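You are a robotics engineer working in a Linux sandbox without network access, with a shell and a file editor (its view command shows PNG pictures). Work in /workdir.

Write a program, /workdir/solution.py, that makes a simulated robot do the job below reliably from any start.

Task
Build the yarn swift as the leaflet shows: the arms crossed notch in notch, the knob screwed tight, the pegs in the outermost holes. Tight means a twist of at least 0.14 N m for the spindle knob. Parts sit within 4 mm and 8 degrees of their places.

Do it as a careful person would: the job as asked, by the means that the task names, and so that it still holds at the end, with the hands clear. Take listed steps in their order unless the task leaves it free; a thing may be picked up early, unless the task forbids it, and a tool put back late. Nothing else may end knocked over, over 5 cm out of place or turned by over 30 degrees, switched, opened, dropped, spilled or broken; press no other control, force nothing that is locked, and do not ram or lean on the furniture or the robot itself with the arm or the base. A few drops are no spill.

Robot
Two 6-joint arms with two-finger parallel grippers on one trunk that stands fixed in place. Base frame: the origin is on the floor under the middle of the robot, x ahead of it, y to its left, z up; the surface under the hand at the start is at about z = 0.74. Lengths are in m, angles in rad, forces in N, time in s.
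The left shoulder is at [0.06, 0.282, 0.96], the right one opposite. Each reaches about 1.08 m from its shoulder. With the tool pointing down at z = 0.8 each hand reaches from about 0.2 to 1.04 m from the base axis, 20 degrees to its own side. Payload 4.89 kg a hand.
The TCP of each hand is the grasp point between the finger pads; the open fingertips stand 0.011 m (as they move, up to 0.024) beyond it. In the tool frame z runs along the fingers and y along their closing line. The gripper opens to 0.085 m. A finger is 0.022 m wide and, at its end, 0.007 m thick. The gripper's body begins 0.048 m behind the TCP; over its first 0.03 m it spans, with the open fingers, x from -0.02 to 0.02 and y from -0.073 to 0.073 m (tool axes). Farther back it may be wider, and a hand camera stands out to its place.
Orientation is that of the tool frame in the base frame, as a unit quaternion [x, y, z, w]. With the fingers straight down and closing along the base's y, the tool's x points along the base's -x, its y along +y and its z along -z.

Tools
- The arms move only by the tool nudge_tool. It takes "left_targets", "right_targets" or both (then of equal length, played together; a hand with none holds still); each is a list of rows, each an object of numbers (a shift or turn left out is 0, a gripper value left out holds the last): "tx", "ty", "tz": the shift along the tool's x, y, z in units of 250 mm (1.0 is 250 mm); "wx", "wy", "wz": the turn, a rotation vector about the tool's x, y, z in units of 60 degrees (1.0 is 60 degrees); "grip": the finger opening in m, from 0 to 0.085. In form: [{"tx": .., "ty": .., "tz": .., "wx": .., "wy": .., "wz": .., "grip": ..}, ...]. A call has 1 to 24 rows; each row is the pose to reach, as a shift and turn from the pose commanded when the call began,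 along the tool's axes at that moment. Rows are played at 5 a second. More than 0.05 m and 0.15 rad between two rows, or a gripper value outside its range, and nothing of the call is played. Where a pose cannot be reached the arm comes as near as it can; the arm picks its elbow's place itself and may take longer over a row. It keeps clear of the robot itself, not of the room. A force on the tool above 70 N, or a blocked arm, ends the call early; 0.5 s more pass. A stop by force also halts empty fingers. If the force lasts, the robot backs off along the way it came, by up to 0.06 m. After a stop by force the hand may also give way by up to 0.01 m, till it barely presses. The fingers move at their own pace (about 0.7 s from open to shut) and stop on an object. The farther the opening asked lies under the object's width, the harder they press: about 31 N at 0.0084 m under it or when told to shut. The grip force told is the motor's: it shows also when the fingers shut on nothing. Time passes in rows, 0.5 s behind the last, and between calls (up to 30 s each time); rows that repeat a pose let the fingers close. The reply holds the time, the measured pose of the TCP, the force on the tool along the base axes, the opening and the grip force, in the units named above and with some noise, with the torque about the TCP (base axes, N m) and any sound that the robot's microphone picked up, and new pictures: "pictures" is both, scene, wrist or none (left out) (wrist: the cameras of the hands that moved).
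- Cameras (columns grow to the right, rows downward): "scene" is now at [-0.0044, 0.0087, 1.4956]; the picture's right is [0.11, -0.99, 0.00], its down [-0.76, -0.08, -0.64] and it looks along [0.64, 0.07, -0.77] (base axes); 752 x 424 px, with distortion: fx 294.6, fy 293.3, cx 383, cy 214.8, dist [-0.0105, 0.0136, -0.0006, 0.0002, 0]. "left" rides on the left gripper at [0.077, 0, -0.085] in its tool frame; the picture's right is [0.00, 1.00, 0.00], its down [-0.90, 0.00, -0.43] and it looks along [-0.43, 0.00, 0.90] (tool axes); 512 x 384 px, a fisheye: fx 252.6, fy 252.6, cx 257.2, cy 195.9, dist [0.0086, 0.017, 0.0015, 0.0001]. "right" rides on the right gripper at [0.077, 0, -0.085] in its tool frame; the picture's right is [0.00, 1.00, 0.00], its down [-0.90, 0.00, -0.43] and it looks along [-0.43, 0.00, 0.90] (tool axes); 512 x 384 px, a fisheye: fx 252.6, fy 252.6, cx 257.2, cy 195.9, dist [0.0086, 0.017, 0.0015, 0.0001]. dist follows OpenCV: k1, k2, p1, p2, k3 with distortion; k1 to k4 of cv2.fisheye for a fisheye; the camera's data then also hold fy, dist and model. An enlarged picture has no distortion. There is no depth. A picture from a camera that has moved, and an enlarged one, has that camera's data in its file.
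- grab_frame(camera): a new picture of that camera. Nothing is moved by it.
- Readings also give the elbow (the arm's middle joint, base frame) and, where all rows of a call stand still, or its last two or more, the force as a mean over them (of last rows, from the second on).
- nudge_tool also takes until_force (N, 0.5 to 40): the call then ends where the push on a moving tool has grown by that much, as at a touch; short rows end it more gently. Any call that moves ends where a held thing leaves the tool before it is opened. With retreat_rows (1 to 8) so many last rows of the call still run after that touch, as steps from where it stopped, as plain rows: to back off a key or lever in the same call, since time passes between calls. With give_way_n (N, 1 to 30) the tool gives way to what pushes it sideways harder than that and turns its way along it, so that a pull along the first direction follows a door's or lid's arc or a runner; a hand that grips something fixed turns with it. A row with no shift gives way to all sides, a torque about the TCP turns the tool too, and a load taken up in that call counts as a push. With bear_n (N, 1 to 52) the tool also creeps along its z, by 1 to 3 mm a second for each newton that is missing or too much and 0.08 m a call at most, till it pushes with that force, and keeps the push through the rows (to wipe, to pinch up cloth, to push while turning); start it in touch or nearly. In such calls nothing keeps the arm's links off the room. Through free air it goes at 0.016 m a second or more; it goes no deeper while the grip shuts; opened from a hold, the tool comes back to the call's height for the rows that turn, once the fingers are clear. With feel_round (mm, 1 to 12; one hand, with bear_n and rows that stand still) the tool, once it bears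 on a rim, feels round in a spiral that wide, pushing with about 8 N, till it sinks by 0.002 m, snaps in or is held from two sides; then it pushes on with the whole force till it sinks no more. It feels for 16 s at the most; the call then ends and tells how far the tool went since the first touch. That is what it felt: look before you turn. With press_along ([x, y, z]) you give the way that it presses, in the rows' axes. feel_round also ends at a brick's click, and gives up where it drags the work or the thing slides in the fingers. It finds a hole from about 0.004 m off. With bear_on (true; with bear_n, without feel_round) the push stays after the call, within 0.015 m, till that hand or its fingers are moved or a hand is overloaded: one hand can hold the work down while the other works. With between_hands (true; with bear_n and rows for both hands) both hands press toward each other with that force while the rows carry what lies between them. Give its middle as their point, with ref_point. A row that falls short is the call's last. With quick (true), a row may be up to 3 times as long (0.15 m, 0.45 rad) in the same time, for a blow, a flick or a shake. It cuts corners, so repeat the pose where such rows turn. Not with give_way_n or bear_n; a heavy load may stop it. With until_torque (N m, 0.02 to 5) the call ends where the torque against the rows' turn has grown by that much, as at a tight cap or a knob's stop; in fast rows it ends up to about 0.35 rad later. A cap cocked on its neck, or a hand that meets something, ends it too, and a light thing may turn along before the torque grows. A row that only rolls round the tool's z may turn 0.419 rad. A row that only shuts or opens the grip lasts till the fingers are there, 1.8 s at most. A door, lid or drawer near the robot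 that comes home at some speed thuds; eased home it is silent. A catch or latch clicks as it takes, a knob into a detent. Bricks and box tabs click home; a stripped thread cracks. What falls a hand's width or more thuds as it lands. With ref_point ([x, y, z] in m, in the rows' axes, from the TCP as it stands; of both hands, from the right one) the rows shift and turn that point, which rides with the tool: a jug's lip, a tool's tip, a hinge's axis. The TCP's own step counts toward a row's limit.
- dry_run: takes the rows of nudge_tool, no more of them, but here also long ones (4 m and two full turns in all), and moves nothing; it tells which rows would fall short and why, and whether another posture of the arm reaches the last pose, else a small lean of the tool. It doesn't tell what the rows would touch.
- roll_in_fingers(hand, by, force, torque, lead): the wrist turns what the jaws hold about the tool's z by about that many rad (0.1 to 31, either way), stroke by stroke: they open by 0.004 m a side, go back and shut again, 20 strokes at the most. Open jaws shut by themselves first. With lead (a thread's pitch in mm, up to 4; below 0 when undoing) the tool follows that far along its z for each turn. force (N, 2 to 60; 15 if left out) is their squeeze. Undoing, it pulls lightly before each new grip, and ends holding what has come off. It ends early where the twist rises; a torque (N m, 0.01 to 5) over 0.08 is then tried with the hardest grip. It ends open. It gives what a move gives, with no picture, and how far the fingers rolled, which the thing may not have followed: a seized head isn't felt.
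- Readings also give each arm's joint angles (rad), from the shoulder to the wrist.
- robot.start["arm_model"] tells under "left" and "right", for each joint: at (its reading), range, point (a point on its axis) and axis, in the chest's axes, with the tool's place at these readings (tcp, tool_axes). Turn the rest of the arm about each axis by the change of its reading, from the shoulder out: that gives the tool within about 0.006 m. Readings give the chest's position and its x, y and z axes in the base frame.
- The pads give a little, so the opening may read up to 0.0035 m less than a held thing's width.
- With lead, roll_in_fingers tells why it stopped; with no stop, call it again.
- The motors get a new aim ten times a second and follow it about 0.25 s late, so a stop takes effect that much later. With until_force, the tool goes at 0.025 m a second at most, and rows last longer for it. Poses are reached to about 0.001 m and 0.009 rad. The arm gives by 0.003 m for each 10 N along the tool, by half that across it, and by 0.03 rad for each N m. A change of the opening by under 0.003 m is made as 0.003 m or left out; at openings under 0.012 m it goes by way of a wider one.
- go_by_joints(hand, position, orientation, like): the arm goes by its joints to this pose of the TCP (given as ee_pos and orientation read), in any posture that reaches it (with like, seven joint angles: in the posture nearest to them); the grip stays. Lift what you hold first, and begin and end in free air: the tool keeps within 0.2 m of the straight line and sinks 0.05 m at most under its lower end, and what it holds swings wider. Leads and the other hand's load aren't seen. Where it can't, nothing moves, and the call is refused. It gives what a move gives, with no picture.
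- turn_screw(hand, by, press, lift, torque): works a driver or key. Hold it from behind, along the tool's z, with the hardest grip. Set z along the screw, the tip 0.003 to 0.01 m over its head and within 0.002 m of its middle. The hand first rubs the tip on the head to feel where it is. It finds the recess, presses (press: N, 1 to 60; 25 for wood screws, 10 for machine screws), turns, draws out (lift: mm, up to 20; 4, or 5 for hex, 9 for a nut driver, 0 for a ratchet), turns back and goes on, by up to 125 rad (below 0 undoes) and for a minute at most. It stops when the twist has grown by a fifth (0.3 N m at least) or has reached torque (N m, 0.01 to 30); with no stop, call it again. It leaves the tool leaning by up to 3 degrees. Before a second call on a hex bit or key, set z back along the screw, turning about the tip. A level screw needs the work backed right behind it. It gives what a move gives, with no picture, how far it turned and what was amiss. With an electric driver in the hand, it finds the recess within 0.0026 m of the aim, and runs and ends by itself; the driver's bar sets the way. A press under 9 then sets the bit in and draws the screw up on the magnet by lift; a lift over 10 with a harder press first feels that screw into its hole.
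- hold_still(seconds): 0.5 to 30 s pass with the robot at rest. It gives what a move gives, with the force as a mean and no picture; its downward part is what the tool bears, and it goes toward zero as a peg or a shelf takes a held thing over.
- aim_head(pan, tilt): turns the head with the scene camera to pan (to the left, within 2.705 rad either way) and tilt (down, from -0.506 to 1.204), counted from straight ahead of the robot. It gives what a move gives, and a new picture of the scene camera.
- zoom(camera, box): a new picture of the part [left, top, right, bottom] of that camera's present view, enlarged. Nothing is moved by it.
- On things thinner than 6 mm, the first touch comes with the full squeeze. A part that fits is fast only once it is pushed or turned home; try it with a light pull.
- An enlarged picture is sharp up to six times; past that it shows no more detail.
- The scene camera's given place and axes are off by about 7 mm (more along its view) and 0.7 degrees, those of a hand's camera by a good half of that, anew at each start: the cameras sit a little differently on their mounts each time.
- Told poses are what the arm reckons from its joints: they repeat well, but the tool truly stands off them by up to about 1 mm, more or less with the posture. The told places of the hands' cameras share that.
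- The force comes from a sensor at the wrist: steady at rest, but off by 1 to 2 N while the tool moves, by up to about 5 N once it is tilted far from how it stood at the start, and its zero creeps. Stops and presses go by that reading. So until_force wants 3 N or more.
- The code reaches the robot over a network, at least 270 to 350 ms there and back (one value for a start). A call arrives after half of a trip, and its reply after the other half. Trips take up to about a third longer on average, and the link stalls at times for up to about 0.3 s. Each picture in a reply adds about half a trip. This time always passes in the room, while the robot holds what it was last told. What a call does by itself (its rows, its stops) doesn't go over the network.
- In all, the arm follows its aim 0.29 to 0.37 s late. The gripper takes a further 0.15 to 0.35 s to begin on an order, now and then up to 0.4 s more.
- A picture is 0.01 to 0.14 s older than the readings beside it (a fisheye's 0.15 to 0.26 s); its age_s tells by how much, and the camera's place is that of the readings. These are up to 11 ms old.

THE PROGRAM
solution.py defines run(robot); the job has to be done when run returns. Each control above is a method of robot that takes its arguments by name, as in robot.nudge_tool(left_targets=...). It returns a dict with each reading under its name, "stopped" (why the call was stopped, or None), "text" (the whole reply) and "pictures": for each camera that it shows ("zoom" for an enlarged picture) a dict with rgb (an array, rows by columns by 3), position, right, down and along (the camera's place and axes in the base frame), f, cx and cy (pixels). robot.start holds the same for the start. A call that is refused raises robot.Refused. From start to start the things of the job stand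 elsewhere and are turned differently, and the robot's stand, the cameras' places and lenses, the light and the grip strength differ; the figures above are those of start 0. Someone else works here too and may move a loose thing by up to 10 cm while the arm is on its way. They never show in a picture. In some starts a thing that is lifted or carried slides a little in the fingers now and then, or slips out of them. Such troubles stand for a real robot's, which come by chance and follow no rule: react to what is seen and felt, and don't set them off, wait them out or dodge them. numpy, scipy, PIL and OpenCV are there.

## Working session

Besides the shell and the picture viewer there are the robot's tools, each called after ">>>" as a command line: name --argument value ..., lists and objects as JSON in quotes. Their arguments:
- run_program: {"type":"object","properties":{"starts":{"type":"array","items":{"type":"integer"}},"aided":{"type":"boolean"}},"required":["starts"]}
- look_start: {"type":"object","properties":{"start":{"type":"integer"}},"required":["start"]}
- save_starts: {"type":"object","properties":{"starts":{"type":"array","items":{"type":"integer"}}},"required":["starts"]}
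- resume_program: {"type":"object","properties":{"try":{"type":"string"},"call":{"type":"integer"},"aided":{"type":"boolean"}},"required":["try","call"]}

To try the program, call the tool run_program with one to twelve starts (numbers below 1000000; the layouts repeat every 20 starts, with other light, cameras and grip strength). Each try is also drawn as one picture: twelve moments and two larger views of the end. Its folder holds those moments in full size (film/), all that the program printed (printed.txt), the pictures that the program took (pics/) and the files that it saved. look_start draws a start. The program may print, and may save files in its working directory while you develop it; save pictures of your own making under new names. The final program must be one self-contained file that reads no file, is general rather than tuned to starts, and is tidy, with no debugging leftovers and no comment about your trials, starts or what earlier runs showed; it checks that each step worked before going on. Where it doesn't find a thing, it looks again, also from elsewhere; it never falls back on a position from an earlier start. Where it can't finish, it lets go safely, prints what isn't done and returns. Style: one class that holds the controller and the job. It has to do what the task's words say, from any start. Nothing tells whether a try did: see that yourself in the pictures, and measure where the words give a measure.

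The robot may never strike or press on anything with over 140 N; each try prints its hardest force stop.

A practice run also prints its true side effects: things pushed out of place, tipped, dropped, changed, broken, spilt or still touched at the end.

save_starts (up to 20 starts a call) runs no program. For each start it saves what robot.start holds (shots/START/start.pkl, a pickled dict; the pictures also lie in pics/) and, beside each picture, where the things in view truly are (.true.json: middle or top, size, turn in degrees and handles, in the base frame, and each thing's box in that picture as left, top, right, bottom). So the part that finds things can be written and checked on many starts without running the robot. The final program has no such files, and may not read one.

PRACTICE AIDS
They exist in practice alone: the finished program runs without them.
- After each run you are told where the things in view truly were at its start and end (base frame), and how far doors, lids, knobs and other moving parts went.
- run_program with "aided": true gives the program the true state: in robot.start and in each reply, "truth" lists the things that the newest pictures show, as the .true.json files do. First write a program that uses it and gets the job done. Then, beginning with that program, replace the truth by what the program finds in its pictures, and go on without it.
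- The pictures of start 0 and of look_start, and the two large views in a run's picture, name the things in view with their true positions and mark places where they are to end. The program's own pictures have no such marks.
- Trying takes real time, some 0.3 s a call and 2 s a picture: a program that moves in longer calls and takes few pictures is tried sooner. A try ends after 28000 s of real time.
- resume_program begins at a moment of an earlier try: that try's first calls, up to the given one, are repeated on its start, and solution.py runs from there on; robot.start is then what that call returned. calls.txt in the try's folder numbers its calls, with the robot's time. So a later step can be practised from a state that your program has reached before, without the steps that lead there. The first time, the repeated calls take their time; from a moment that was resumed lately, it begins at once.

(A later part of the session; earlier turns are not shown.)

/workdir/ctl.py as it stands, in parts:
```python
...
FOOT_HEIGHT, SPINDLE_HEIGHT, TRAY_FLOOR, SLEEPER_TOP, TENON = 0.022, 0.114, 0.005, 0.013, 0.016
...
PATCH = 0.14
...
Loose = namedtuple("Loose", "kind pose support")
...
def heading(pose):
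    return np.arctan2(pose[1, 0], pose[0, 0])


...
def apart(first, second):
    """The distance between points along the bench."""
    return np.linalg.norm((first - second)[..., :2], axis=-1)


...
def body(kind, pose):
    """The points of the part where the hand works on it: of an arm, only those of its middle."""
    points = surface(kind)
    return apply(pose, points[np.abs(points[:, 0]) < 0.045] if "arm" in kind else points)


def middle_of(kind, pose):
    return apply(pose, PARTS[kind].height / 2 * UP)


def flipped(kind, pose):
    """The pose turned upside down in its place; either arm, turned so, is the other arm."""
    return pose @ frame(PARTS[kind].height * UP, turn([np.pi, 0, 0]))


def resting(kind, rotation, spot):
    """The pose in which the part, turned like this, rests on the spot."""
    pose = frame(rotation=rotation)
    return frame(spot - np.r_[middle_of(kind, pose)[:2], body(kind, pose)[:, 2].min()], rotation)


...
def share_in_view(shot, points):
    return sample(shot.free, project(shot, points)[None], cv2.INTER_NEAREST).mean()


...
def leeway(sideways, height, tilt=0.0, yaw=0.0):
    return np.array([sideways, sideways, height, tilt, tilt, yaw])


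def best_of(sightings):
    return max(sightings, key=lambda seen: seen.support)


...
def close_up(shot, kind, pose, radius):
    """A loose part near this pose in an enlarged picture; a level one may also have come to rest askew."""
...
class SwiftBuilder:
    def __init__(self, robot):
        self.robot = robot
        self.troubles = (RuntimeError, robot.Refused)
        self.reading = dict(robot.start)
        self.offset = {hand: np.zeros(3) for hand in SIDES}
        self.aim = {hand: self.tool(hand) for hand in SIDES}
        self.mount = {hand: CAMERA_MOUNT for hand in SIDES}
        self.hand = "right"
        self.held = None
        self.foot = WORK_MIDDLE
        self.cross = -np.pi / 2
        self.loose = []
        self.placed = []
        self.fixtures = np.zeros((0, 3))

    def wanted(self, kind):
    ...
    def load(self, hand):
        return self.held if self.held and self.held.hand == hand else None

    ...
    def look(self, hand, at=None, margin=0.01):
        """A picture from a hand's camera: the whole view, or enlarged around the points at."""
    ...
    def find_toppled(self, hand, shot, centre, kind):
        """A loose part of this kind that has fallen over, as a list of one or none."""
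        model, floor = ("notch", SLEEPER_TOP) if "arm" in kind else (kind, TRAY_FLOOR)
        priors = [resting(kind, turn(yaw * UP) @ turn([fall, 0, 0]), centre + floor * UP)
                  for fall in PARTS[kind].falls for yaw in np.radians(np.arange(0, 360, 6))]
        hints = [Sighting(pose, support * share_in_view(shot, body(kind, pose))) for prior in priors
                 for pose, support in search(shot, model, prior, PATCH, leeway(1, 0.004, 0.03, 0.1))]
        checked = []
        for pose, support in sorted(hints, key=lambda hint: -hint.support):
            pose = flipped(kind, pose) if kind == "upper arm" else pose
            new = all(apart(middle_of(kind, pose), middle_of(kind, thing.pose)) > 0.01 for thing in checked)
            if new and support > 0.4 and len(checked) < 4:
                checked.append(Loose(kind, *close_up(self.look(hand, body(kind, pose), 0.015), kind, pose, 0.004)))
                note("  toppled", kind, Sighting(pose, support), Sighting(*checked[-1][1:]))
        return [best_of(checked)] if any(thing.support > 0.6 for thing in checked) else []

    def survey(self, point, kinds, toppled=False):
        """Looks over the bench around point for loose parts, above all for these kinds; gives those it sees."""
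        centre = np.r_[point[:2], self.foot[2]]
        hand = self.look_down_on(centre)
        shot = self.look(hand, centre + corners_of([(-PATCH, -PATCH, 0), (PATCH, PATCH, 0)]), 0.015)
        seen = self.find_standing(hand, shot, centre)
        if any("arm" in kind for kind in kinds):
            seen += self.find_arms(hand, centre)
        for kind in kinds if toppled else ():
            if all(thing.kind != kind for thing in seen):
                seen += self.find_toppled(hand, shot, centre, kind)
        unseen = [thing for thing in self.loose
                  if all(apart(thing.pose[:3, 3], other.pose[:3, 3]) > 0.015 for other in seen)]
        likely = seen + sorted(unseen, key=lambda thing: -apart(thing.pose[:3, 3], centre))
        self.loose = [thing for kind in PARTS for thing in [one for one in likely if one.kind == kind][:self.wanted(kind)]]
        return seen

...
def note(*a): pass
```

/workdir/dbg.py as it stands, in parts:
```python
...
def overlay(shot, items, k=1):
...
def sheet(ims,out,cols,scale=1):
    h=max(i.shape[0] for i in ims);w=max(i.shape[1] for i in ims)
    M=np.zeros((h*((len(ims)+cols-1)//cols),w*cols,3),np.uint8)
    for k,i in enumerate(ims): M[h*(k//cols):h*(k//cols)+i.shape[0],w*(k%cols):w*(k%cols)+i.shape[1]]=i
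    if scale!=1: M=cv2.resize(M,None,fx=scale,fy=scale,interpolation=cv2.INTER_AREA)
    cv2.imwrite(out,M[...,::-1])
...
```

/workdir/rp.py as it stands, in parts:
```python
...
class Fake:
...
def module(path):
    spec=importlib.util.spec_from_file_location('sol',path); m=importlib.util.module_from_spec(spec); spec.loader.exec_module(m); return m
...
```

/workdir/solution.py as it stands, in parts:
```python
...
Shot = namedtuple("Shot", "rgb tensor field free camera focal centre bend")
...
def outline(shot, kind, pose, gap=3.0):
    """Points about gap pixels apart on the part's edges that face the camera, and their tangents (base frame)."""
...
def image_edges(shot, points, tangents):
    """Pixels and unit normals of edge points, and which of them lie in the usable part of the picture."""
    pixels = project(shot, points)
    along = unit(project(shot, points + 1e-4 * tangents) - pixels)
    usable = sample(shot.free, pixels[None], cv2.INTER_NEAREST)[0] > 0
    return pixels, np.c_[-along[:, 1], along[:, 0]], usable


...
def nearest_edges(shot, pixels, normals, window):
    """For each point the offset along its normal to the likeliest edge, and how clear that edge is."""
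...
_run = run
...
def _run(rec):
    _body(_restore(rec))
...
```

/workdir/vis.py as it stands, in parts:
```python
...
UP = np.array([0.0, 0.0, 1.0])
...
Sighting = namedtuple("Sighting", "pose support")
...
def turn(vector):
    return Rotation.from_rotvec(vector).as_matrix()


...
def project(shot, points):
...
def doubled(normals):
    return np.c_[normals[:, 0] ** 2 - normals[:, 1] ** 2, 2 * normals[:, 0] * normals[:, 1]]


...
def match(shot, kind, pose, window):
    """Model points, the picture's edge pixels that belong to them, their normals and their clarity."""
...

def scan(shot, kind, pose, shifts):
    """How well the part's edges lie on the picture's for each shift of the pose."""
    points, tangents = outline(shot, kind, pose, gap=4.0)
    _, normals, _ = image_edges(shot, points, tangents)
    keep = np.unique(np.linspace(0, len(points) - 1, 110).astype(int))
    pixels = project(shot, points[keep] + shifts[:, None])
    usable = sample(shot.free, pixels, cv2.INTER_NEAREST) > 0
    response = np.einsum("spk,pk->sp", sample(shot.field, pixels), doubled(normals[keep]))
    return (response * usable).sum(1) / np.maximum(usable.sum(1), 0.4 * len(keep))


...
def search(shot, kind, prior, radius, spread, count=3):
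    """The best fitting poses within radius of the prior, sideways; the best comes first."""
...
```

```bash
cd /workdir && cat build.py shim.py state.py b1.py rp.py pc.py t7.py; ls runs; ls tmp | head -100
```

```text
import sys,re
v=open('vis.py').read(); c=open('ctl.py').read().split('#BEGIN\n')[1].split('#END')[0]
s=v+'\n\n'+c+open('shim.py').read()
if len(sys.argv)>1: s+=open(sys.argv[1]).read()
open('solution.py','w').write(s)


# ---- development recorder
import pickle as _pickle, time as _time
np.set_printoptions(precision=2, suppress=True, linewidth=170)
_count = [0]
def note(*a):
    def f(x):
        if isinstance(x, Sighting):
            return "<%s ax %s h %.1f s %.2f>" % (x.pose[:3, 3] * 1e3, x.pose[:2, 2] * 1e3, np.degrees(heading(x.pose)), x.support)
        return x
    print("#%d" % _count[0], *map(f, a))
class _Recorder:
    def __init__(self, robot):
        self._robot, self.start, self.Refused = robot, robot.start, robot.Refused
        self.log = [("start", {}, self._slim(robot.start))]
    def _slim(self, r):
        r = dict(r)
        r["pictures"] = {k: {a: b for a, b in p.items() if a != "rgb"} for k, p in r.get("pictures", {}).items()}
        return r
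    def __getattr__(self, name):
        def call(**k):
            try:
                r = getattr(self._robot, name)(**k)
            except self.Refused as e:
                note("REFUSED", name, e); self.log.append((name, k, str(e))); raise
            _count[0] += 1
            self.log.append((name, k, self._slim(r)))
            extra = [l for l in r["text"].split("\n") if not l.startswith(("time_s", "left_", "right_", "chest", "head pan", "left joints", "right joints"))]
            extra = [l for l in extra if "f, cx and cy of its own" not in l and "changed by as much as was asked" not in l and l.strip() and not l.startswith("taken")]
            if extra: note("TEXT", name, " | ".join(extra))
            return r
        return call
_run = run
def run(robot):
    rec = _Recorder(robot); t = _time.time()
    try:
        _run(rec)
    finally:
        _pickle.dump(rec.log, open("log.pkl", "wb"))
        print("real", round(_time.time() - t), "cpu", round(_time.process_time()))
"""state.py RUN CALL body.py : solution.py that goes on from that call with the controller's state of then"""
import rp,sys,pickle,base64,io,contextlib,os,subprocess,numpy as np
run,call='runs/'+sys.argv[1],int(sys.argv[2])
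cache='tmp/state_%s_%d.pkl'%(sys.argv[1],call)
def get(run,call):
    m=rp.module(run+'/solution.py'); m.note=lambda *a:None; rob=rp.Fake(run,call); b=m.SwiftBuilder(rob)
    with contextlib.redirect_stdout(io.StringIO()):
        try: b.build()
        except rp.End: pass
    placed=getattr(b,'placed',None)
    if placed is None: placed=[(k,0) for k in m.PARTS if m.PARTS[k].count==1 and not b.wanted[k]]
    return dict(offset=b.offset,mount=b.mount,hand=b.hand,foot=b.foot,cross=b.cross,loose=[tuple(t) for t in b.loose],placed=placed,fixtures=b.fixtures,held=tuple(b.held) if b.held else None,lens={h:{k:v for k,v in rob.start['pictures'][h].items() if k!='rgb'} for h in ('left','right')})
if not os.path.exists(cache): pickle.dump(get(run,call),open(cache,'wb'))
import zlib
blob=base64.b64encode(zlib.compress(open(cache,'rb').read())).decode()
open('tmp/x.py','w').write('''
import base64 as _b64, zlib as _z
def _restore(rec):
    b=SwiftBuilder(rec); s=_pickle.loads(_z.decompress(_b64.b64decode("%s")))
    b.__dict__.update(s); b.loose=[Loose(*t) for t in b.loose]; b.held=Held(*b.held) if b.held else None
    rec.start['pictures']={h:dict(p,rgb=np.zeros((384,512,3),np.uint8)) for h,p in s['lens'].items()}
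    b.aim={h:b.tool(h) for h in SIDES}
    return b
def _run(rec):
    _body(_restore(rec))
'''%blob+open(sys.argv[3]).read())
subprocess.run(['python3','build.py','tmp/x.py'])
def _body(b):
    b.held=None
    b.put_on("lower arm"); b.put_on("upper arm")
"""replay a recorded run offline and draw the fits:  rp.py RUN [call numbers]"""
import sys, pickle, importlib.util, glob, numpy as np, cv2
from PIL import Image
import dbg
def load(run):
    log=pickle.load(open(run+'/log.pkl','rb'))
    ids=sorted({f.split('/')[-1].split('_')[0] for f in glob.glob(run+'/pics/*.png')},key=int); j=0
    for i,(n,k,r) in enumerate(log):
        if isinstance(r,dict) and r['pictures']: r['_id']=ids[j] if j<len(ids) else None; j+=1
    return log
def fill(run,i,r):
    for k,p in r['pictures'].items():
        f=glob.glob(f'{run}/pics/{r["_id"]}_{k}.png')
        if f: p['rgb']=np.array(Image.open(f[0]).convert('RGB'))
    return r
class End(BaseException): pass
class Fake:
    class Refused(Exception): pass
    def __init__(s,run,last=10**9):
        s.run=run; s.log=load(run); s.i=0; s.last=last; s.start=fill(run,0,s.log[0][2])
    def __getattr__(s,name):
        def f(**k):
            s.i+=1
            if s.i>=len(s.log) or s.i>s.last: raise End
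            n,kk,r=s.log[s.i]
            if n!=name: print('DIVERGED',s.i,n,name); raise End
            if isinstance(r,str): raise s.Refused(r)
            return fill(s.run,s.i,r)
        return f
def module(path):
    spec=importlib.util.spec_from_file_location('sol',path); m=importlib.util.module_from_spec(spec); spec.loader.exec_module(m); return m
def replay(run,calls,code=None,quiet=True):
    m=module(code or run+'/solution.py'); rob=Fake(run,max(calls)); out=[]
    if quiet: m.note=lambda *a:None
    orig=m.search
    def search(shot,kind,*a,**k):
        r=orig(shot,kind,*a,**k)
        if rob.i in calls: out.append(dict(i=rob.i,shot=shot._replace(free=shot.free.copy()),kind=kind,args=a,found=r))
        return r
    m.search=search
    try: m._run(rob)
    except End: pass
    return m,out
if __name__=='__main__':
    run=glob.glob('runs/%s*'%sys.argv[1])[0]; calls=set(map(int,sys.argv[2:]))
    m,out=replay(run,calls)
    dbg.outline=m.outline
    ims=[]
    for o in out:
        im=dbg.overlay(o['shot'],[(o['kind'],f.pose) for f in o['found'][:1]]).copy()
        cv2.putText(im,'%d %s %s'%(o['i'],o['kind'],[round(f.support,2) for f in o['found'][:3]]),(5,18),0,.55,(255,255,0),2); ims.append(im)
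    dbg.sheet(ims,'tmp/a.png',min(4,len(ims)))
    pickle.dump([dict(o,shot=tuple(o['shot']),found=[tuple(f) for f in o['found']]) for o in out],open('tmp/out.pkl','wb'))
"""pc.py RUN cols scale calls... : sheet of the pictures of these calls"""
import sys,rp,glob,mont
run=glob.glob('runs/%s'%sys.argv[1])[0]; log=rp.load(run)
fs=[f for i in map(int,sys.argv[4:]) for k in log[i][2]['pictures'] for f in glob.glob(f"{run}/pics/{log[i][2]['_id']}_{k}.png")]
mont.mont(fs,'tmp/a.png',int(sys.argv[2]),float(sys.argv[3]))
import pickle,sys,numpy as np
np.set_printoptions(precision=2,suppress=True,linewidth=200)
log=pickle.load(open('runs/%s/log.pkl'%sys.argv[1],'rb'))
h=sys.argv[2]
for i in map(int,sys.argv[3:]):
    n,k,r=log[i]
    rows=k.get(h+'_targets')
    print(i,n,{a:b for a,b in k.items() if 'targets' not in a}, 'rows',len(rows) if rows else None, 'last', np.array([rows[-1][a]*250 for a in ('tx','ty','tz')]) if rows else None)
    print('   t',r.get('time_s'),'pos',np.array(r[h+'_ee_pos'])*1e3,'F',r[h+'_ft_force'],'T',r[h+'_torque'],'stop',r['stopped'])
002_start0
003_start0
004_start0
005_start0
006_start1
007_start1
008_start15
008_start2
008_start7
008_start8
009_start0
009_start15
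009_start7
009_start8
010_start10
010_start16
010_start17
010_start3
010_start5
010_start9
011_start0
012_start7
013_start7
a.png
all0.png
all1.png
b.png
c.png
c1.pkl
ctl_old.py
ctl_v1.py
m.png
m2.png
mount.npy
out.pkl
patch_009_start7.pkl
patch_010_start16.pkl
solution_010.py
state_009_start7_101.pkl
vis_old.py
vis_v1.py
x.py
```

```bash
cd /workdir && sed -n 658,678p ctl.py; cat runs/013_start7/printed.txt | head -80; cat t12.py dbg.py mont.py
```

```text
    def pick(self, thing, end):
        kind, pose, _ = thing
        hand = self.hand_for(pose[:3, 3])
        things = [other[:2] for other in self.loose if other is not thing] + [("foot", frame(self.foot))]
        things += [(done, self.seat(done, place)) for done, place in self.placed]
        others = np.vstack([self.fixtures, *(apply(place, surface(other)) for other, place in things)])
        others = others[apart(others, pose[:3, 3]) < 0.2]
        grasp = self.best_grasp(hand, kind, pose, end, others)
        if "arm" in kind and room(grasp, others) < 0.5 * MM and apart(pose[:3, 3], self.foot) > 0.05:
            self.shove(hand, thing, grasp, others)
            raise RuntimeError("there was no room for the fingers beside the %s" % kind)
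        self.travel(hand, raised(just_above(kind, pose, grasp), 0.026), grasp.width + SPARE)
        found = close_up(self.look(hand, body(kind, pose)), kind, pose, 0.008)
        note("pick", kind, found, (found.pose[:3, 3] - pose[:3, 3]) * 1e3)
        if found.support < 0.45:
            raise RuntimeError("the %s is not where it was" % kind)
        grasp = grasp._replace(tool=found.pose @ np.linalg.inv(pose) @ grasp.tool)
        self.held = Held(hand, kind, self.take(hand, kind, found.pose, grasp), found.pose)

    def hold_out(self):
#3   checked collar 0.45 <[ 476.6  -112.05  745.79] ax [-0.  0.] h 0.0 s 0.35>
#5   toppled lower arm <[ 429.05 -115.02  767.08] ax [999.83 -18.28] h 89.0 s 0.80> <[ 428.95 -115.2   768.46] ax [999.56 -29.41] h 88.3 s 0.83>
#6   toppled lower arm <[ 347.42 -233.09  765.59] ax [-999.63   -6.04] h -89.7 s 0.70> <[ 346.84 -231.36  758.3 ] ax [-999.5    -0.15] h -90.0 s 0.70>
#7   toppled lower arm <[ 347.15 -203.03  765.69] ax [-999.54  -11.59] h -89.3 s 0.68> <[ 346.94 -202.24  765.2 ] ax [-999.47   -0.68] h -90.0 s 0.68>
#8   toppled lower arm <[ 347.42 -242.68  765.79] ax [-999.65   -2.  ] h -89.9 s 0.65> <[ 346.75 -236.47  756.45] ax [-999.5    -0.58] h -90.0 s 0.70>
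#8 grasp lower arm yaw -92.0 tilt 0.0 (0.018, 0.01038888888888889) (np.True_, np.True_, np.float64(-0.009398116429116364)) 0.002291199263536478
#11 pick lower arm <[ 429.75 -114.32  767.7 ] ax [999.71 -17.04] h 89.0 s 0.90> [ 0.81  0.87 -0.76]
#14 gripped 0.0181 [0.3, -0.4, 0.9] [-0.2  -0.25 -0.25  4.12  0.01  2.63]
#17 in hand lower arm <[ 590.97    3.78 1067.42] ax [ 892.66 -450.55] h 63.2 s 0.81> change [-0.36 -2.77 -0.42 15.44 -6.87 -6.44] open 0.0181
#18 grasp lower arm yaw 63.0 tilt 0.0 (0.026, 0.003888888888888889) (np.True_, np.True_, np.float64(0.006709106403099077)) 0.012
#23 gripped 0.0259 [-0.2, 0.3, 0.8] [-0.09  0.31  0.02  2.89  0.43 -3.51]
#30 in hand lower arm <[ 639.62 -111.95  873.06] ax [ 0.99 -1.13] h -89.8 s 0.80> change [-0.09  0.18 -0.67 -1.31 -1.34  4.75] open 0.0259
#30 target tip <[ 609.69 -111.96  853.73] ax [-0. -0.] h -0.0 s 0.83> [-0.03 -0.18  0.01]
#32 inserted -0.013937684320119992 [0.7, -0.4, 0.8] [0.08, 0.09, 0.01]
#35 sits lower arm <[ 609.68 -112.06  815.92] ax [-0.86  7.86] h -90.0 s 0.73> [-0.03 -0.28  1.2 ]
#38 grasp upper arm yaw -92.0 tilt 0.0 (0.026, 0.003888888888888889) (np.True_, np.True_, np.float64(0.006811482427538035)) 0.012
#41 pick upper arm <[ 470.17 -112.51  753.16] ax [-0. -0.] h 88.8 s 0.97> [0.15 0.11 0.78]
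#44 gripped 0.0259 [-0.3, -0.5, 0.9] [ 0.2   0.14 -0.37  1.46  4.23 -0.53]
#47 in hand upper arm <[609.33 -81.86 872.69] ax [3.7  1.35] h 179.7 s 0.86> change [ 0.13  0.22 -1.03  2.86 -2.06 -1.18] open 0.0259
#47 target tip <[ 609.67 -112.1   853.73] ax [ 0. -0.] h 0.0 s 0.71> [-0.05 -0.32  0.01]
#47 lower <[ 609.52 -112.26  814.8 ] ax [-1.43 -1.9 ] h -89.9 s 0.78>
#49 inserted -0.5288688878040126 [-0.1, -0.5, 0.9] [0.05, 0.01, 0.02]
#52 sits upper arm <[ 609.32 -111.87  815.45] ax [-6.92 -0.92] h 0.2 s 0.78> [-0.4  -0.09  0.73]
real 212 cpu 38
"""toppled search on the recorded patch pictures"""
import rp,sys,pickle,time,dbg,io,contextlib
from ctl import *
np.set_printoptions(precision=2,suppress=True,linewidth=200)
ims=[]
for run,calls in (('runs/009_start7',range(102,125)),('runs/010_start16',range(121,145))):
    m=rp.module(run+'/solution.py'); m.note=lambda *a:None; rob=rp.Fake(run,max(calls)); b=m.SwiftBuilder(rob); got=[]
    orig=m.search
    def spy(shot,kind,prior,radius,*a):
        if rob.i in calls and radius==PATCH and (not got or got[-1][0]!=rob.i): got.append((rob.i,Shot(*shot._replace(free=shot.free.copy())),prior[:3,3]-TRAY_FLOOR*UP))
        return orig(shot,kind,prior,radius,*a)
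    m.search=spy
    with contextlib.redirect_stdout(io.StringIO()):
        try: b.build()
        except rp.End: pass
    pickle.dump([(i,tuple(s),c) for i,s,c in got],open('tmp/patch_%s.pkl'%run[5:],'wb'))
    for i,shot,centre in got[:2]:
        t=time.time(); kind="lower arm"
        priors=[resting(kind,turn(yaw*UP)@turn([np.pi/2,0,0]),centre+SLEEPER_TOP*UP) for yaw in np.radians(np.arange(0,360,6))]
        hints=sorted([h for p in priors for h in search(shot,"notch",p,PATCH,leeway(1,0.004,0.03,0.1),2)],key=lambda h:-h.support)
        print(run,i,centre,time.time()-t)
        for h in hints[:8]: print('   ',middle_of(kind,h.pose)*1e3,np.degrees(heading(h.pose)).round(1),round(h.support,2))
        ims.append(dbg.overlay(shot,[("notch",h.pose) for h in hints[:3]],2))
dbg.sheet(ims,'tmp/a.png',2,0.75)
from vis import *
import vis
def overlay(shot, items, k=1):
    im=shot.rgb.copy(); im[shot.free==0]=(im[shot.free==0]*0.6+[0,0,90]).astype(np.uint8)
    im=cv2.resize(im,None,fx=k,fy=k,interpolation=cv2.INTER_CUBIC)
    for kind,pose in items:
        p,t=outline(shot,kind,pose); px,n,u=image_edges(shot,p,t); o,c=nearest_edges(shot,px,n,1.5)
        for q,a,b,us in zip(px,o,c,u):
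            if not us: continue
            x,y=((q+.5)*k-.5).round().astype(int)
            im[max(y,0):y+1+(k>1),max(x,0):x+1+(k>1)]=(0,255,0) if abs(a)<1 and b>.4 else (255,0,255)
    return im
def sheet(ims,out,cols,scale=1):
    h=max(i.shape[0] for i in ims);w=max(i.shape[1] for i in ims)
    M=np.zeros((h*((len(ims)+cols-1)//cols),w*cols,3),np.uint8)
    for k,i in enumerate(ims): M[h*(k//cols):h*(k//cols)+i.shape[0],w*(k%cols):w*(k%cols)+i.shape[1]]=i
    if scale!=1: M=cv2.resize(M,None,fx=scale,fy=scale,interpolation=cv2.INTER_AREA)
    cv2.imwrite(out,M[...,::-1])
def plain(pic):
    A=Rotation.from_matrix(np.array([pic['right'],pic['down'],pic['along']]).T).as_matrix()
    return Shot(pic['rgb'],*edge_maps(pic['rgb']),np.ones(pic['rgb'].shape[:2],np.uint8),frame(pic['position'],A),np.array([pic['f'],pic.get('fy',pic['f'])]),np.array([pic['cx'],pic['cy']]),np.array(pic['dist']) if pic.get('model')=='fisheye' else None)
import sys
from PIL import Image
def mont(files, out, cols=2, scale=1.0):
    ims=[Image.open(f).convert('RGB') for f in files]
    ims=[i.resize((int(i.width*scale),int(i.height*scale)),Image.LANCZOS) for i in ims]
    w=max(i.width for i in ims);h=max(i.height for i in ims)
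    rows=(len(ims)+cols-1)//cols
    M=Image.new('RGB',(w*cols,h*rows))
    for k,i in enumerate(ims): M.paste(i,((k%cols)*w,(k//cols)*h))
    M.save(out)
if __name__=='__main__':
    mont(sys.argv[4:],sys.argv[1],int(sys.argv[2]),float(sys.argv[3]))
```

```bash
cd /workdir && python3 pc.py 013_start7 3 0.7 2 5 6 7 8 11
```

```text
(no output)
```

View /workdir/tmp/a.png

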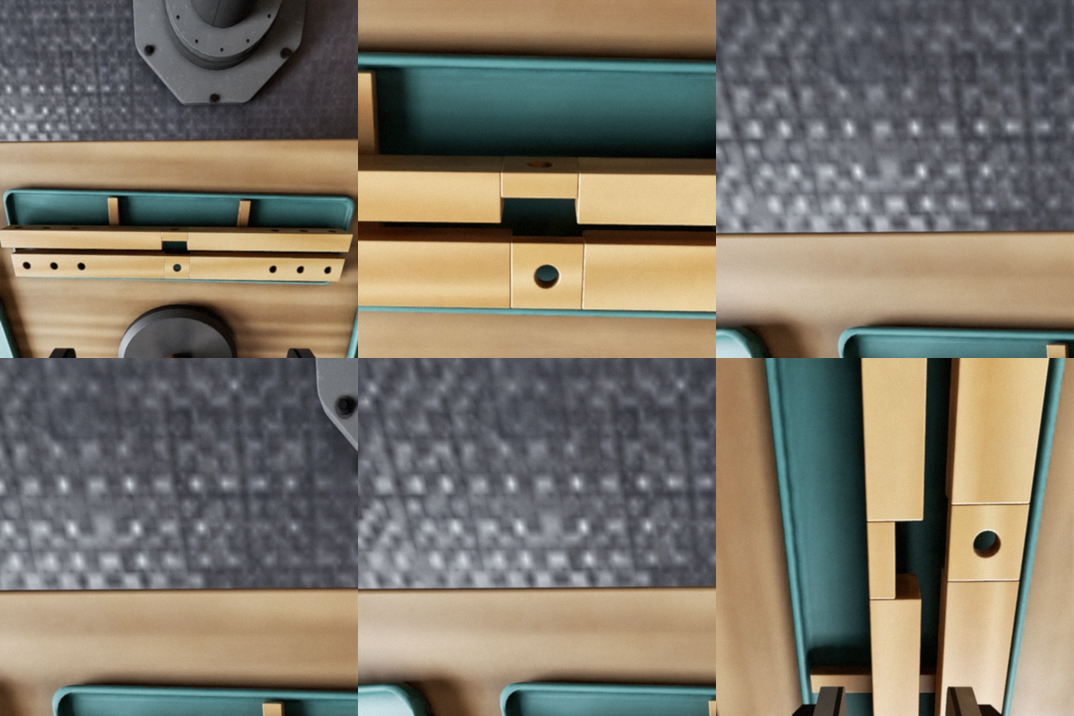

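```bash
cd /workdir && cat > t13.py <<'E'
import rp,pickle,io,contextlib,sys
from ctl import *
np.set_printoptions(precision=2,suppress=True,linewidth=200)
run='runs/013_start7'
m=rp.module(run+'/solution.py'); m.note=lambda *a:None; rob=rp.Fake(run,11); got=[]
orig=m.close_up
def spy(shot,kind,pose,radius):
    r=orig(shot,kind,pose,radius); got.append((rob.i,tuple(shot),kind,tuple(r))); return r
m.close_up=spy
log=rob.log
try: m._run(rob)
except rp.End: pass
pickle.dump(got,open('tmp/c13.pkl','wb'))
E
python3 t13.py; cat > t14.py <<'E'
import pickle
from ctl import *
np.set_printoptions(precision=2,suppress=True,linewidth=200)
def chance(shot,kind,pose,d):
    pixels,normals,usable=image_edges(shot,*outline(shot,kind,pose))
    out=[]
    for s in (-d,d):
        o,c=nearest_edges(shot,pixels[usable]+s*normals[usable],normals[usable],1.5)
        out.append(np.mean((np.abs(o)<1)&(c>0.4)))
    return np.array(out)
for i,s,k,(p,sup) in pickle.load(open('tmp/c13.pkl','rb')):
    s=Shot(*s); print(i,k,round(sup,2),[chance(s,k,p,d) for d in (0,5,8,12)])
E
python3 t14.py
```

```text
5 lower arm 0.83 [array([0.83, 0.83]), array([0.09, 0.06]), array([0.33, 0.1 ]), array([0.07, 0.  ])]
6 lower arm 0.7 [array([0.69, 0.69]), array([0.02, 0.02]), array([0.04, 0.11]), array([0.05, 0.03])]
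7 lower arm 0.68 [array([0.66, 0.66]), array([0.01, 0.04]), array([0.02, 0.07]), array([0.05, 0.06])]
8 lower arm 0.7 [array([0.7, 0.7]), array([0.06, 0.05]), array([0.03, 0.07]), array([0.05, 0.03])]
11 lower arm 0.9 [array([0.89, 0.89]), array([0.1 , 0.13]), array([0.06, 0.  ]), array([0.08, 0.  ])]
```

```bash
cd /workdir && cat > t14.py <<'E'
import pickle,dbg
from ctl import *
ims=[dbg.overlay(Shot(*s),[(k,p)]) for i,s,k,(p,sup) in pickle.load(open('tmp/c13.pkl','rb'))]
dbg.sheet(ims,'tmp/a.png',3,0.9)
E
python3 t14.py
```

```text
(no output)
```

View /workdir/tmp/a.png

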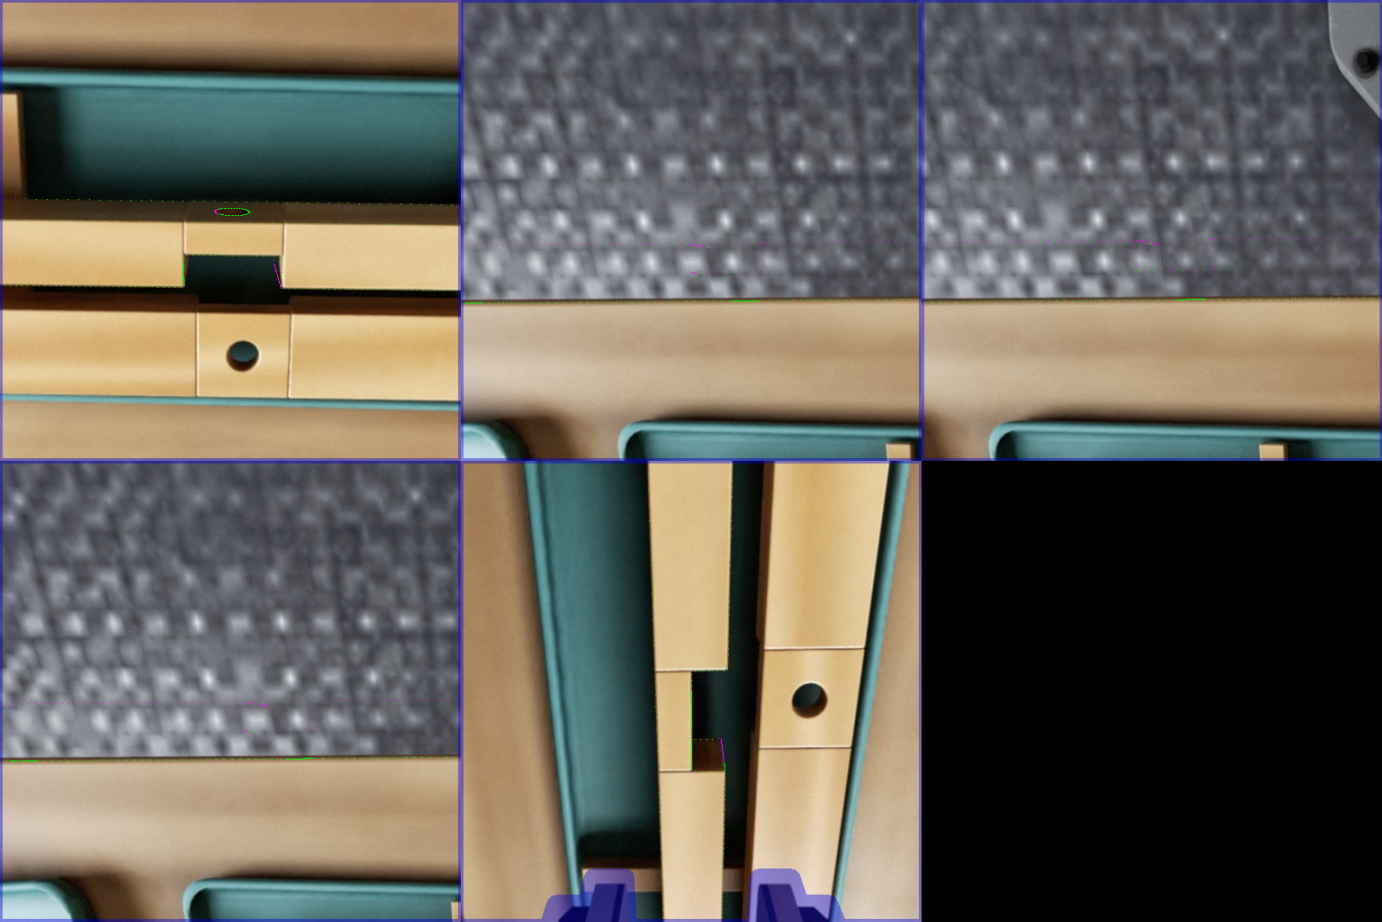

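```bash
cd /workdir && python3 - <<'E'
s=open('vis.py').read()
s=s.replace('''def scan(shot, kind, pose, shifts):''','''def both_ways(shot, kind, pose):
    """Like a fit's support, but the edges across the part count as much as those along it, however few they are."""
    found = match(shot, kind, pose, 1.5)
    if found is None:
        return 0.0
    points, targets, normals, clarity = found
    confirmed = (np.linalg.norm(targets - project(shot, points), axis=1) < 1.0) & (clarity > 0.4)
    along = doubled(normals) @ doubled(normals).mean(0) > 0
    return float(np.sqrt(np.prod([confirmed[group].sum() / max(group.sum(), 1) for group in (along, ~along)])))


def scan(shot, kind, pose, shifts):''')
open('vis.py','w').write(s)
E
cat > t14.py <<'E'
import pickle,dbg,time
from ctl import *
np.set_printoptions(precision=2,suppress=True,linewidth=200)
for i,s,k,(p,sup) in pickle.load(open('tmp/c13.pkl','rb')): print(i,round(sup,2),both_ways(Shot(*s),k,p))
for run in ('009_start7','010_start16'):
  for i,s,centre in pickle.load(open('tmp/patch_%s.pkl'%run,'rb'))[:3]:
    shot=Shot(*s); t=time.time(); kind="lower arm"
    priors=[resting(kind,turn(yaw*UP)@turn([np.pi/2,0,0]),centre+SLEEPER_TOP*UP) for yaw in np.radians(np.arange(0,360,6))]
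    hints=sorted([(both_ways(shot,"notch",h.pose),h) for p in priors for h in search(shot,"notch",p,PATCH,leeway(1,0.004,0.03,0.1),3)],key=lambda h:-h[0])
    print(run,i,centre,time.time()-t)
    for b,h in hints[:6]: print('   ',middle_of(kind,h.pose)*1e3,np.degrees(heading(h.pose)).round(1),round(h.support,2),round(b,2))
E
python3 t14.py
```

```text
5 0.83 0.7097208632298361
6 0.7 0.0
7 0.68 0.388166717627105
8 0.7 0.37857954985713715
11 0.9 0.9118417620733507
009_start7 104 [ 0.42 -0.15  0.74] 34.7366087436676
    [ 438.23 -115.19  766.73] 89.0 0.73 0.75
    [ 438.22 -115.24  766.75] 89.1 0.73 0.75
    [ 338.46 -275.24  765.84] -89.7 0.76 0.71
    [ 338.46 -275.21  765.84] -89.7 0.74 0.71
    [ 347.5  -275.33  765.56] -96.1 0.54 0.6
    [ 403.59 -183.23  765.58] -3.9 0.47 0.54
009_start7 114 [ 0.42 -0.11  0.74] 34.751726388931274
    [ 438.03 -115.24  766.47] 89.1 0.79 0.81
    [ 438.03 -115.26  766.44] 89.2 0.79 0.81
    [ 338.3  -251.68  765.78] -89.8 0.75 0.72
    [ 338.3  -251.65  765.8 ] -89.7 0.71 0.71
    [ 558.97 -188.4   765.7 ] -16.7 0.37 0.56
    [ 338.28 -243.75  765.03] 90.2 0.57 0.53
009_start7 118 [ 0.43 -0.11  0.74] 34.218632221221924
    [ 438.12 -115.5   766.67] 89.2 0.76 0.78
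    [ 438.14 -115.53  766.64] 89.3 0.76 0.77
    [ 438.17 -115.56  766.61] 89.5 0.74 0.77
    [307.88 -35.46 765.43] -45.2 0.62 0.46
    [302.35 -29.9  765.28] -45.9 0.61 0.46
    [ 559.48 -188.42  765.66] -17.3 0.39 0.44
010_start16 123 [0.46 0.   0.74] 25.983776092529297
    [477.95  30.82 767.07] 90.0 0.84 0.84
    [477.98  30.82 766.97] 90.1 0.84 0.84
    [476.69  31.24 766.38] 86.3 0.53 0.57
    [473.44  31.84 766.3 ] 78.7 0.43 0.51
    [449.66 -37.89 766.3 ] -4.6 0.48 0.45
    [455.96 -38.15 766.33] -4.4 0.48 0.43
010_start16 133 [0.46 0.04 0.74] 26.859119653701782
    [477.86  30.18 767.48] 90.0 0.83 0.83
    [477.87  30.18 767.44] 90.1 0.83 0.83
    [477.88  30.17 767.37] 90.2 0.82 0.81
    [599.55 -42.76 766.31] -18.0 0.39 0.55
    [591.2  -39.25 766.27] -16.3 0.36 0.5
    [474.06  28.58 766.11] 99.1 0.46 0.46
010_start16 137 [0.46 0.04 0.74] 24.939627408981323
    [477.83  30.44 767.5 ] 90.1 0.81 0.8
    [476.37  31.06 766.57] 86.3 0.58 0.62
    [476.16  29.66 766.43] 94.4 0.53 0.57
    [473.67  28.65 766.39] 99.8 0.49 0.52
    [474.02  25.03 766.23] 114.4 0.36 0.41
    [600.23 -32.93 766.25] -20.1 0.5 0.41
```

```bash
cd /workdir && grep -n "both_ways" vis.py ctl.py && python3 - <<'E'
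s=open('ctl.py').read()
old=s[s.index("        hints = [Sighting(pose, support * share_in_view(shot, body(kind, pose))) for prior in priors"):s.index("    def survey(self")]
new='''        hints = [Sighting(pose, both_ways(shot, model, pose) * share_in_view(shot, body(kind, pose))) for prior in priors
                 for pose, _ in search(shot, model, prior, PATCH, leeway(1, 0.004, 0.03, 0.1))]
        checked = []
        for pose, support in sorted(hints, key=lambda hint: -hint.support):
            pose = flipped(kind, pose) if kind == "upper arm" else pose
            tried = self.phantoms + [middle_of(kind, thing.pose) for thing in checked]
            if support > 0.4 and len(checked) < 4 and all(apart(middle_of(kind, pose), spot) > 0.01 for spot in tried):
                close = self.look(hand, body(kind, pose), 0.015)
                found = close_up(close, kind, pose, 0.004).pose
                checked.append(Loose(kind, found, both_ways(close, kind, found)))
                note("  toppled", kind, Sighting(pose, support), Sighting(*checked[-1][1:]))
        return [best_of(checked)] if any(thing.support > 0.55 for thing in checked) else []

'''
s=s.replace(old,new)
s=s.replace('''        self.placed = []
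        self.fixtures''','''        self.placed = []
        self.phantoms = []
        self.fixtures''')
s=s.replace('''        if found.support < 0.45:
            raise RuntimeError("the %s is not where it was" % kind)
        grasp = grasp._replace''','''        if found.support < 0.45:
            self.phantoms.append(middle_of(kind, pose))
            raise RuntimeError("the %s is not where it was" % kind)
        grasp = grasp._replace''')
open('ctl.py','w').write(s)
E
python3 build.py && python3 -c "import solution"
```

```text
vis.py:230:def both_ways(shot, kind, pose):
```

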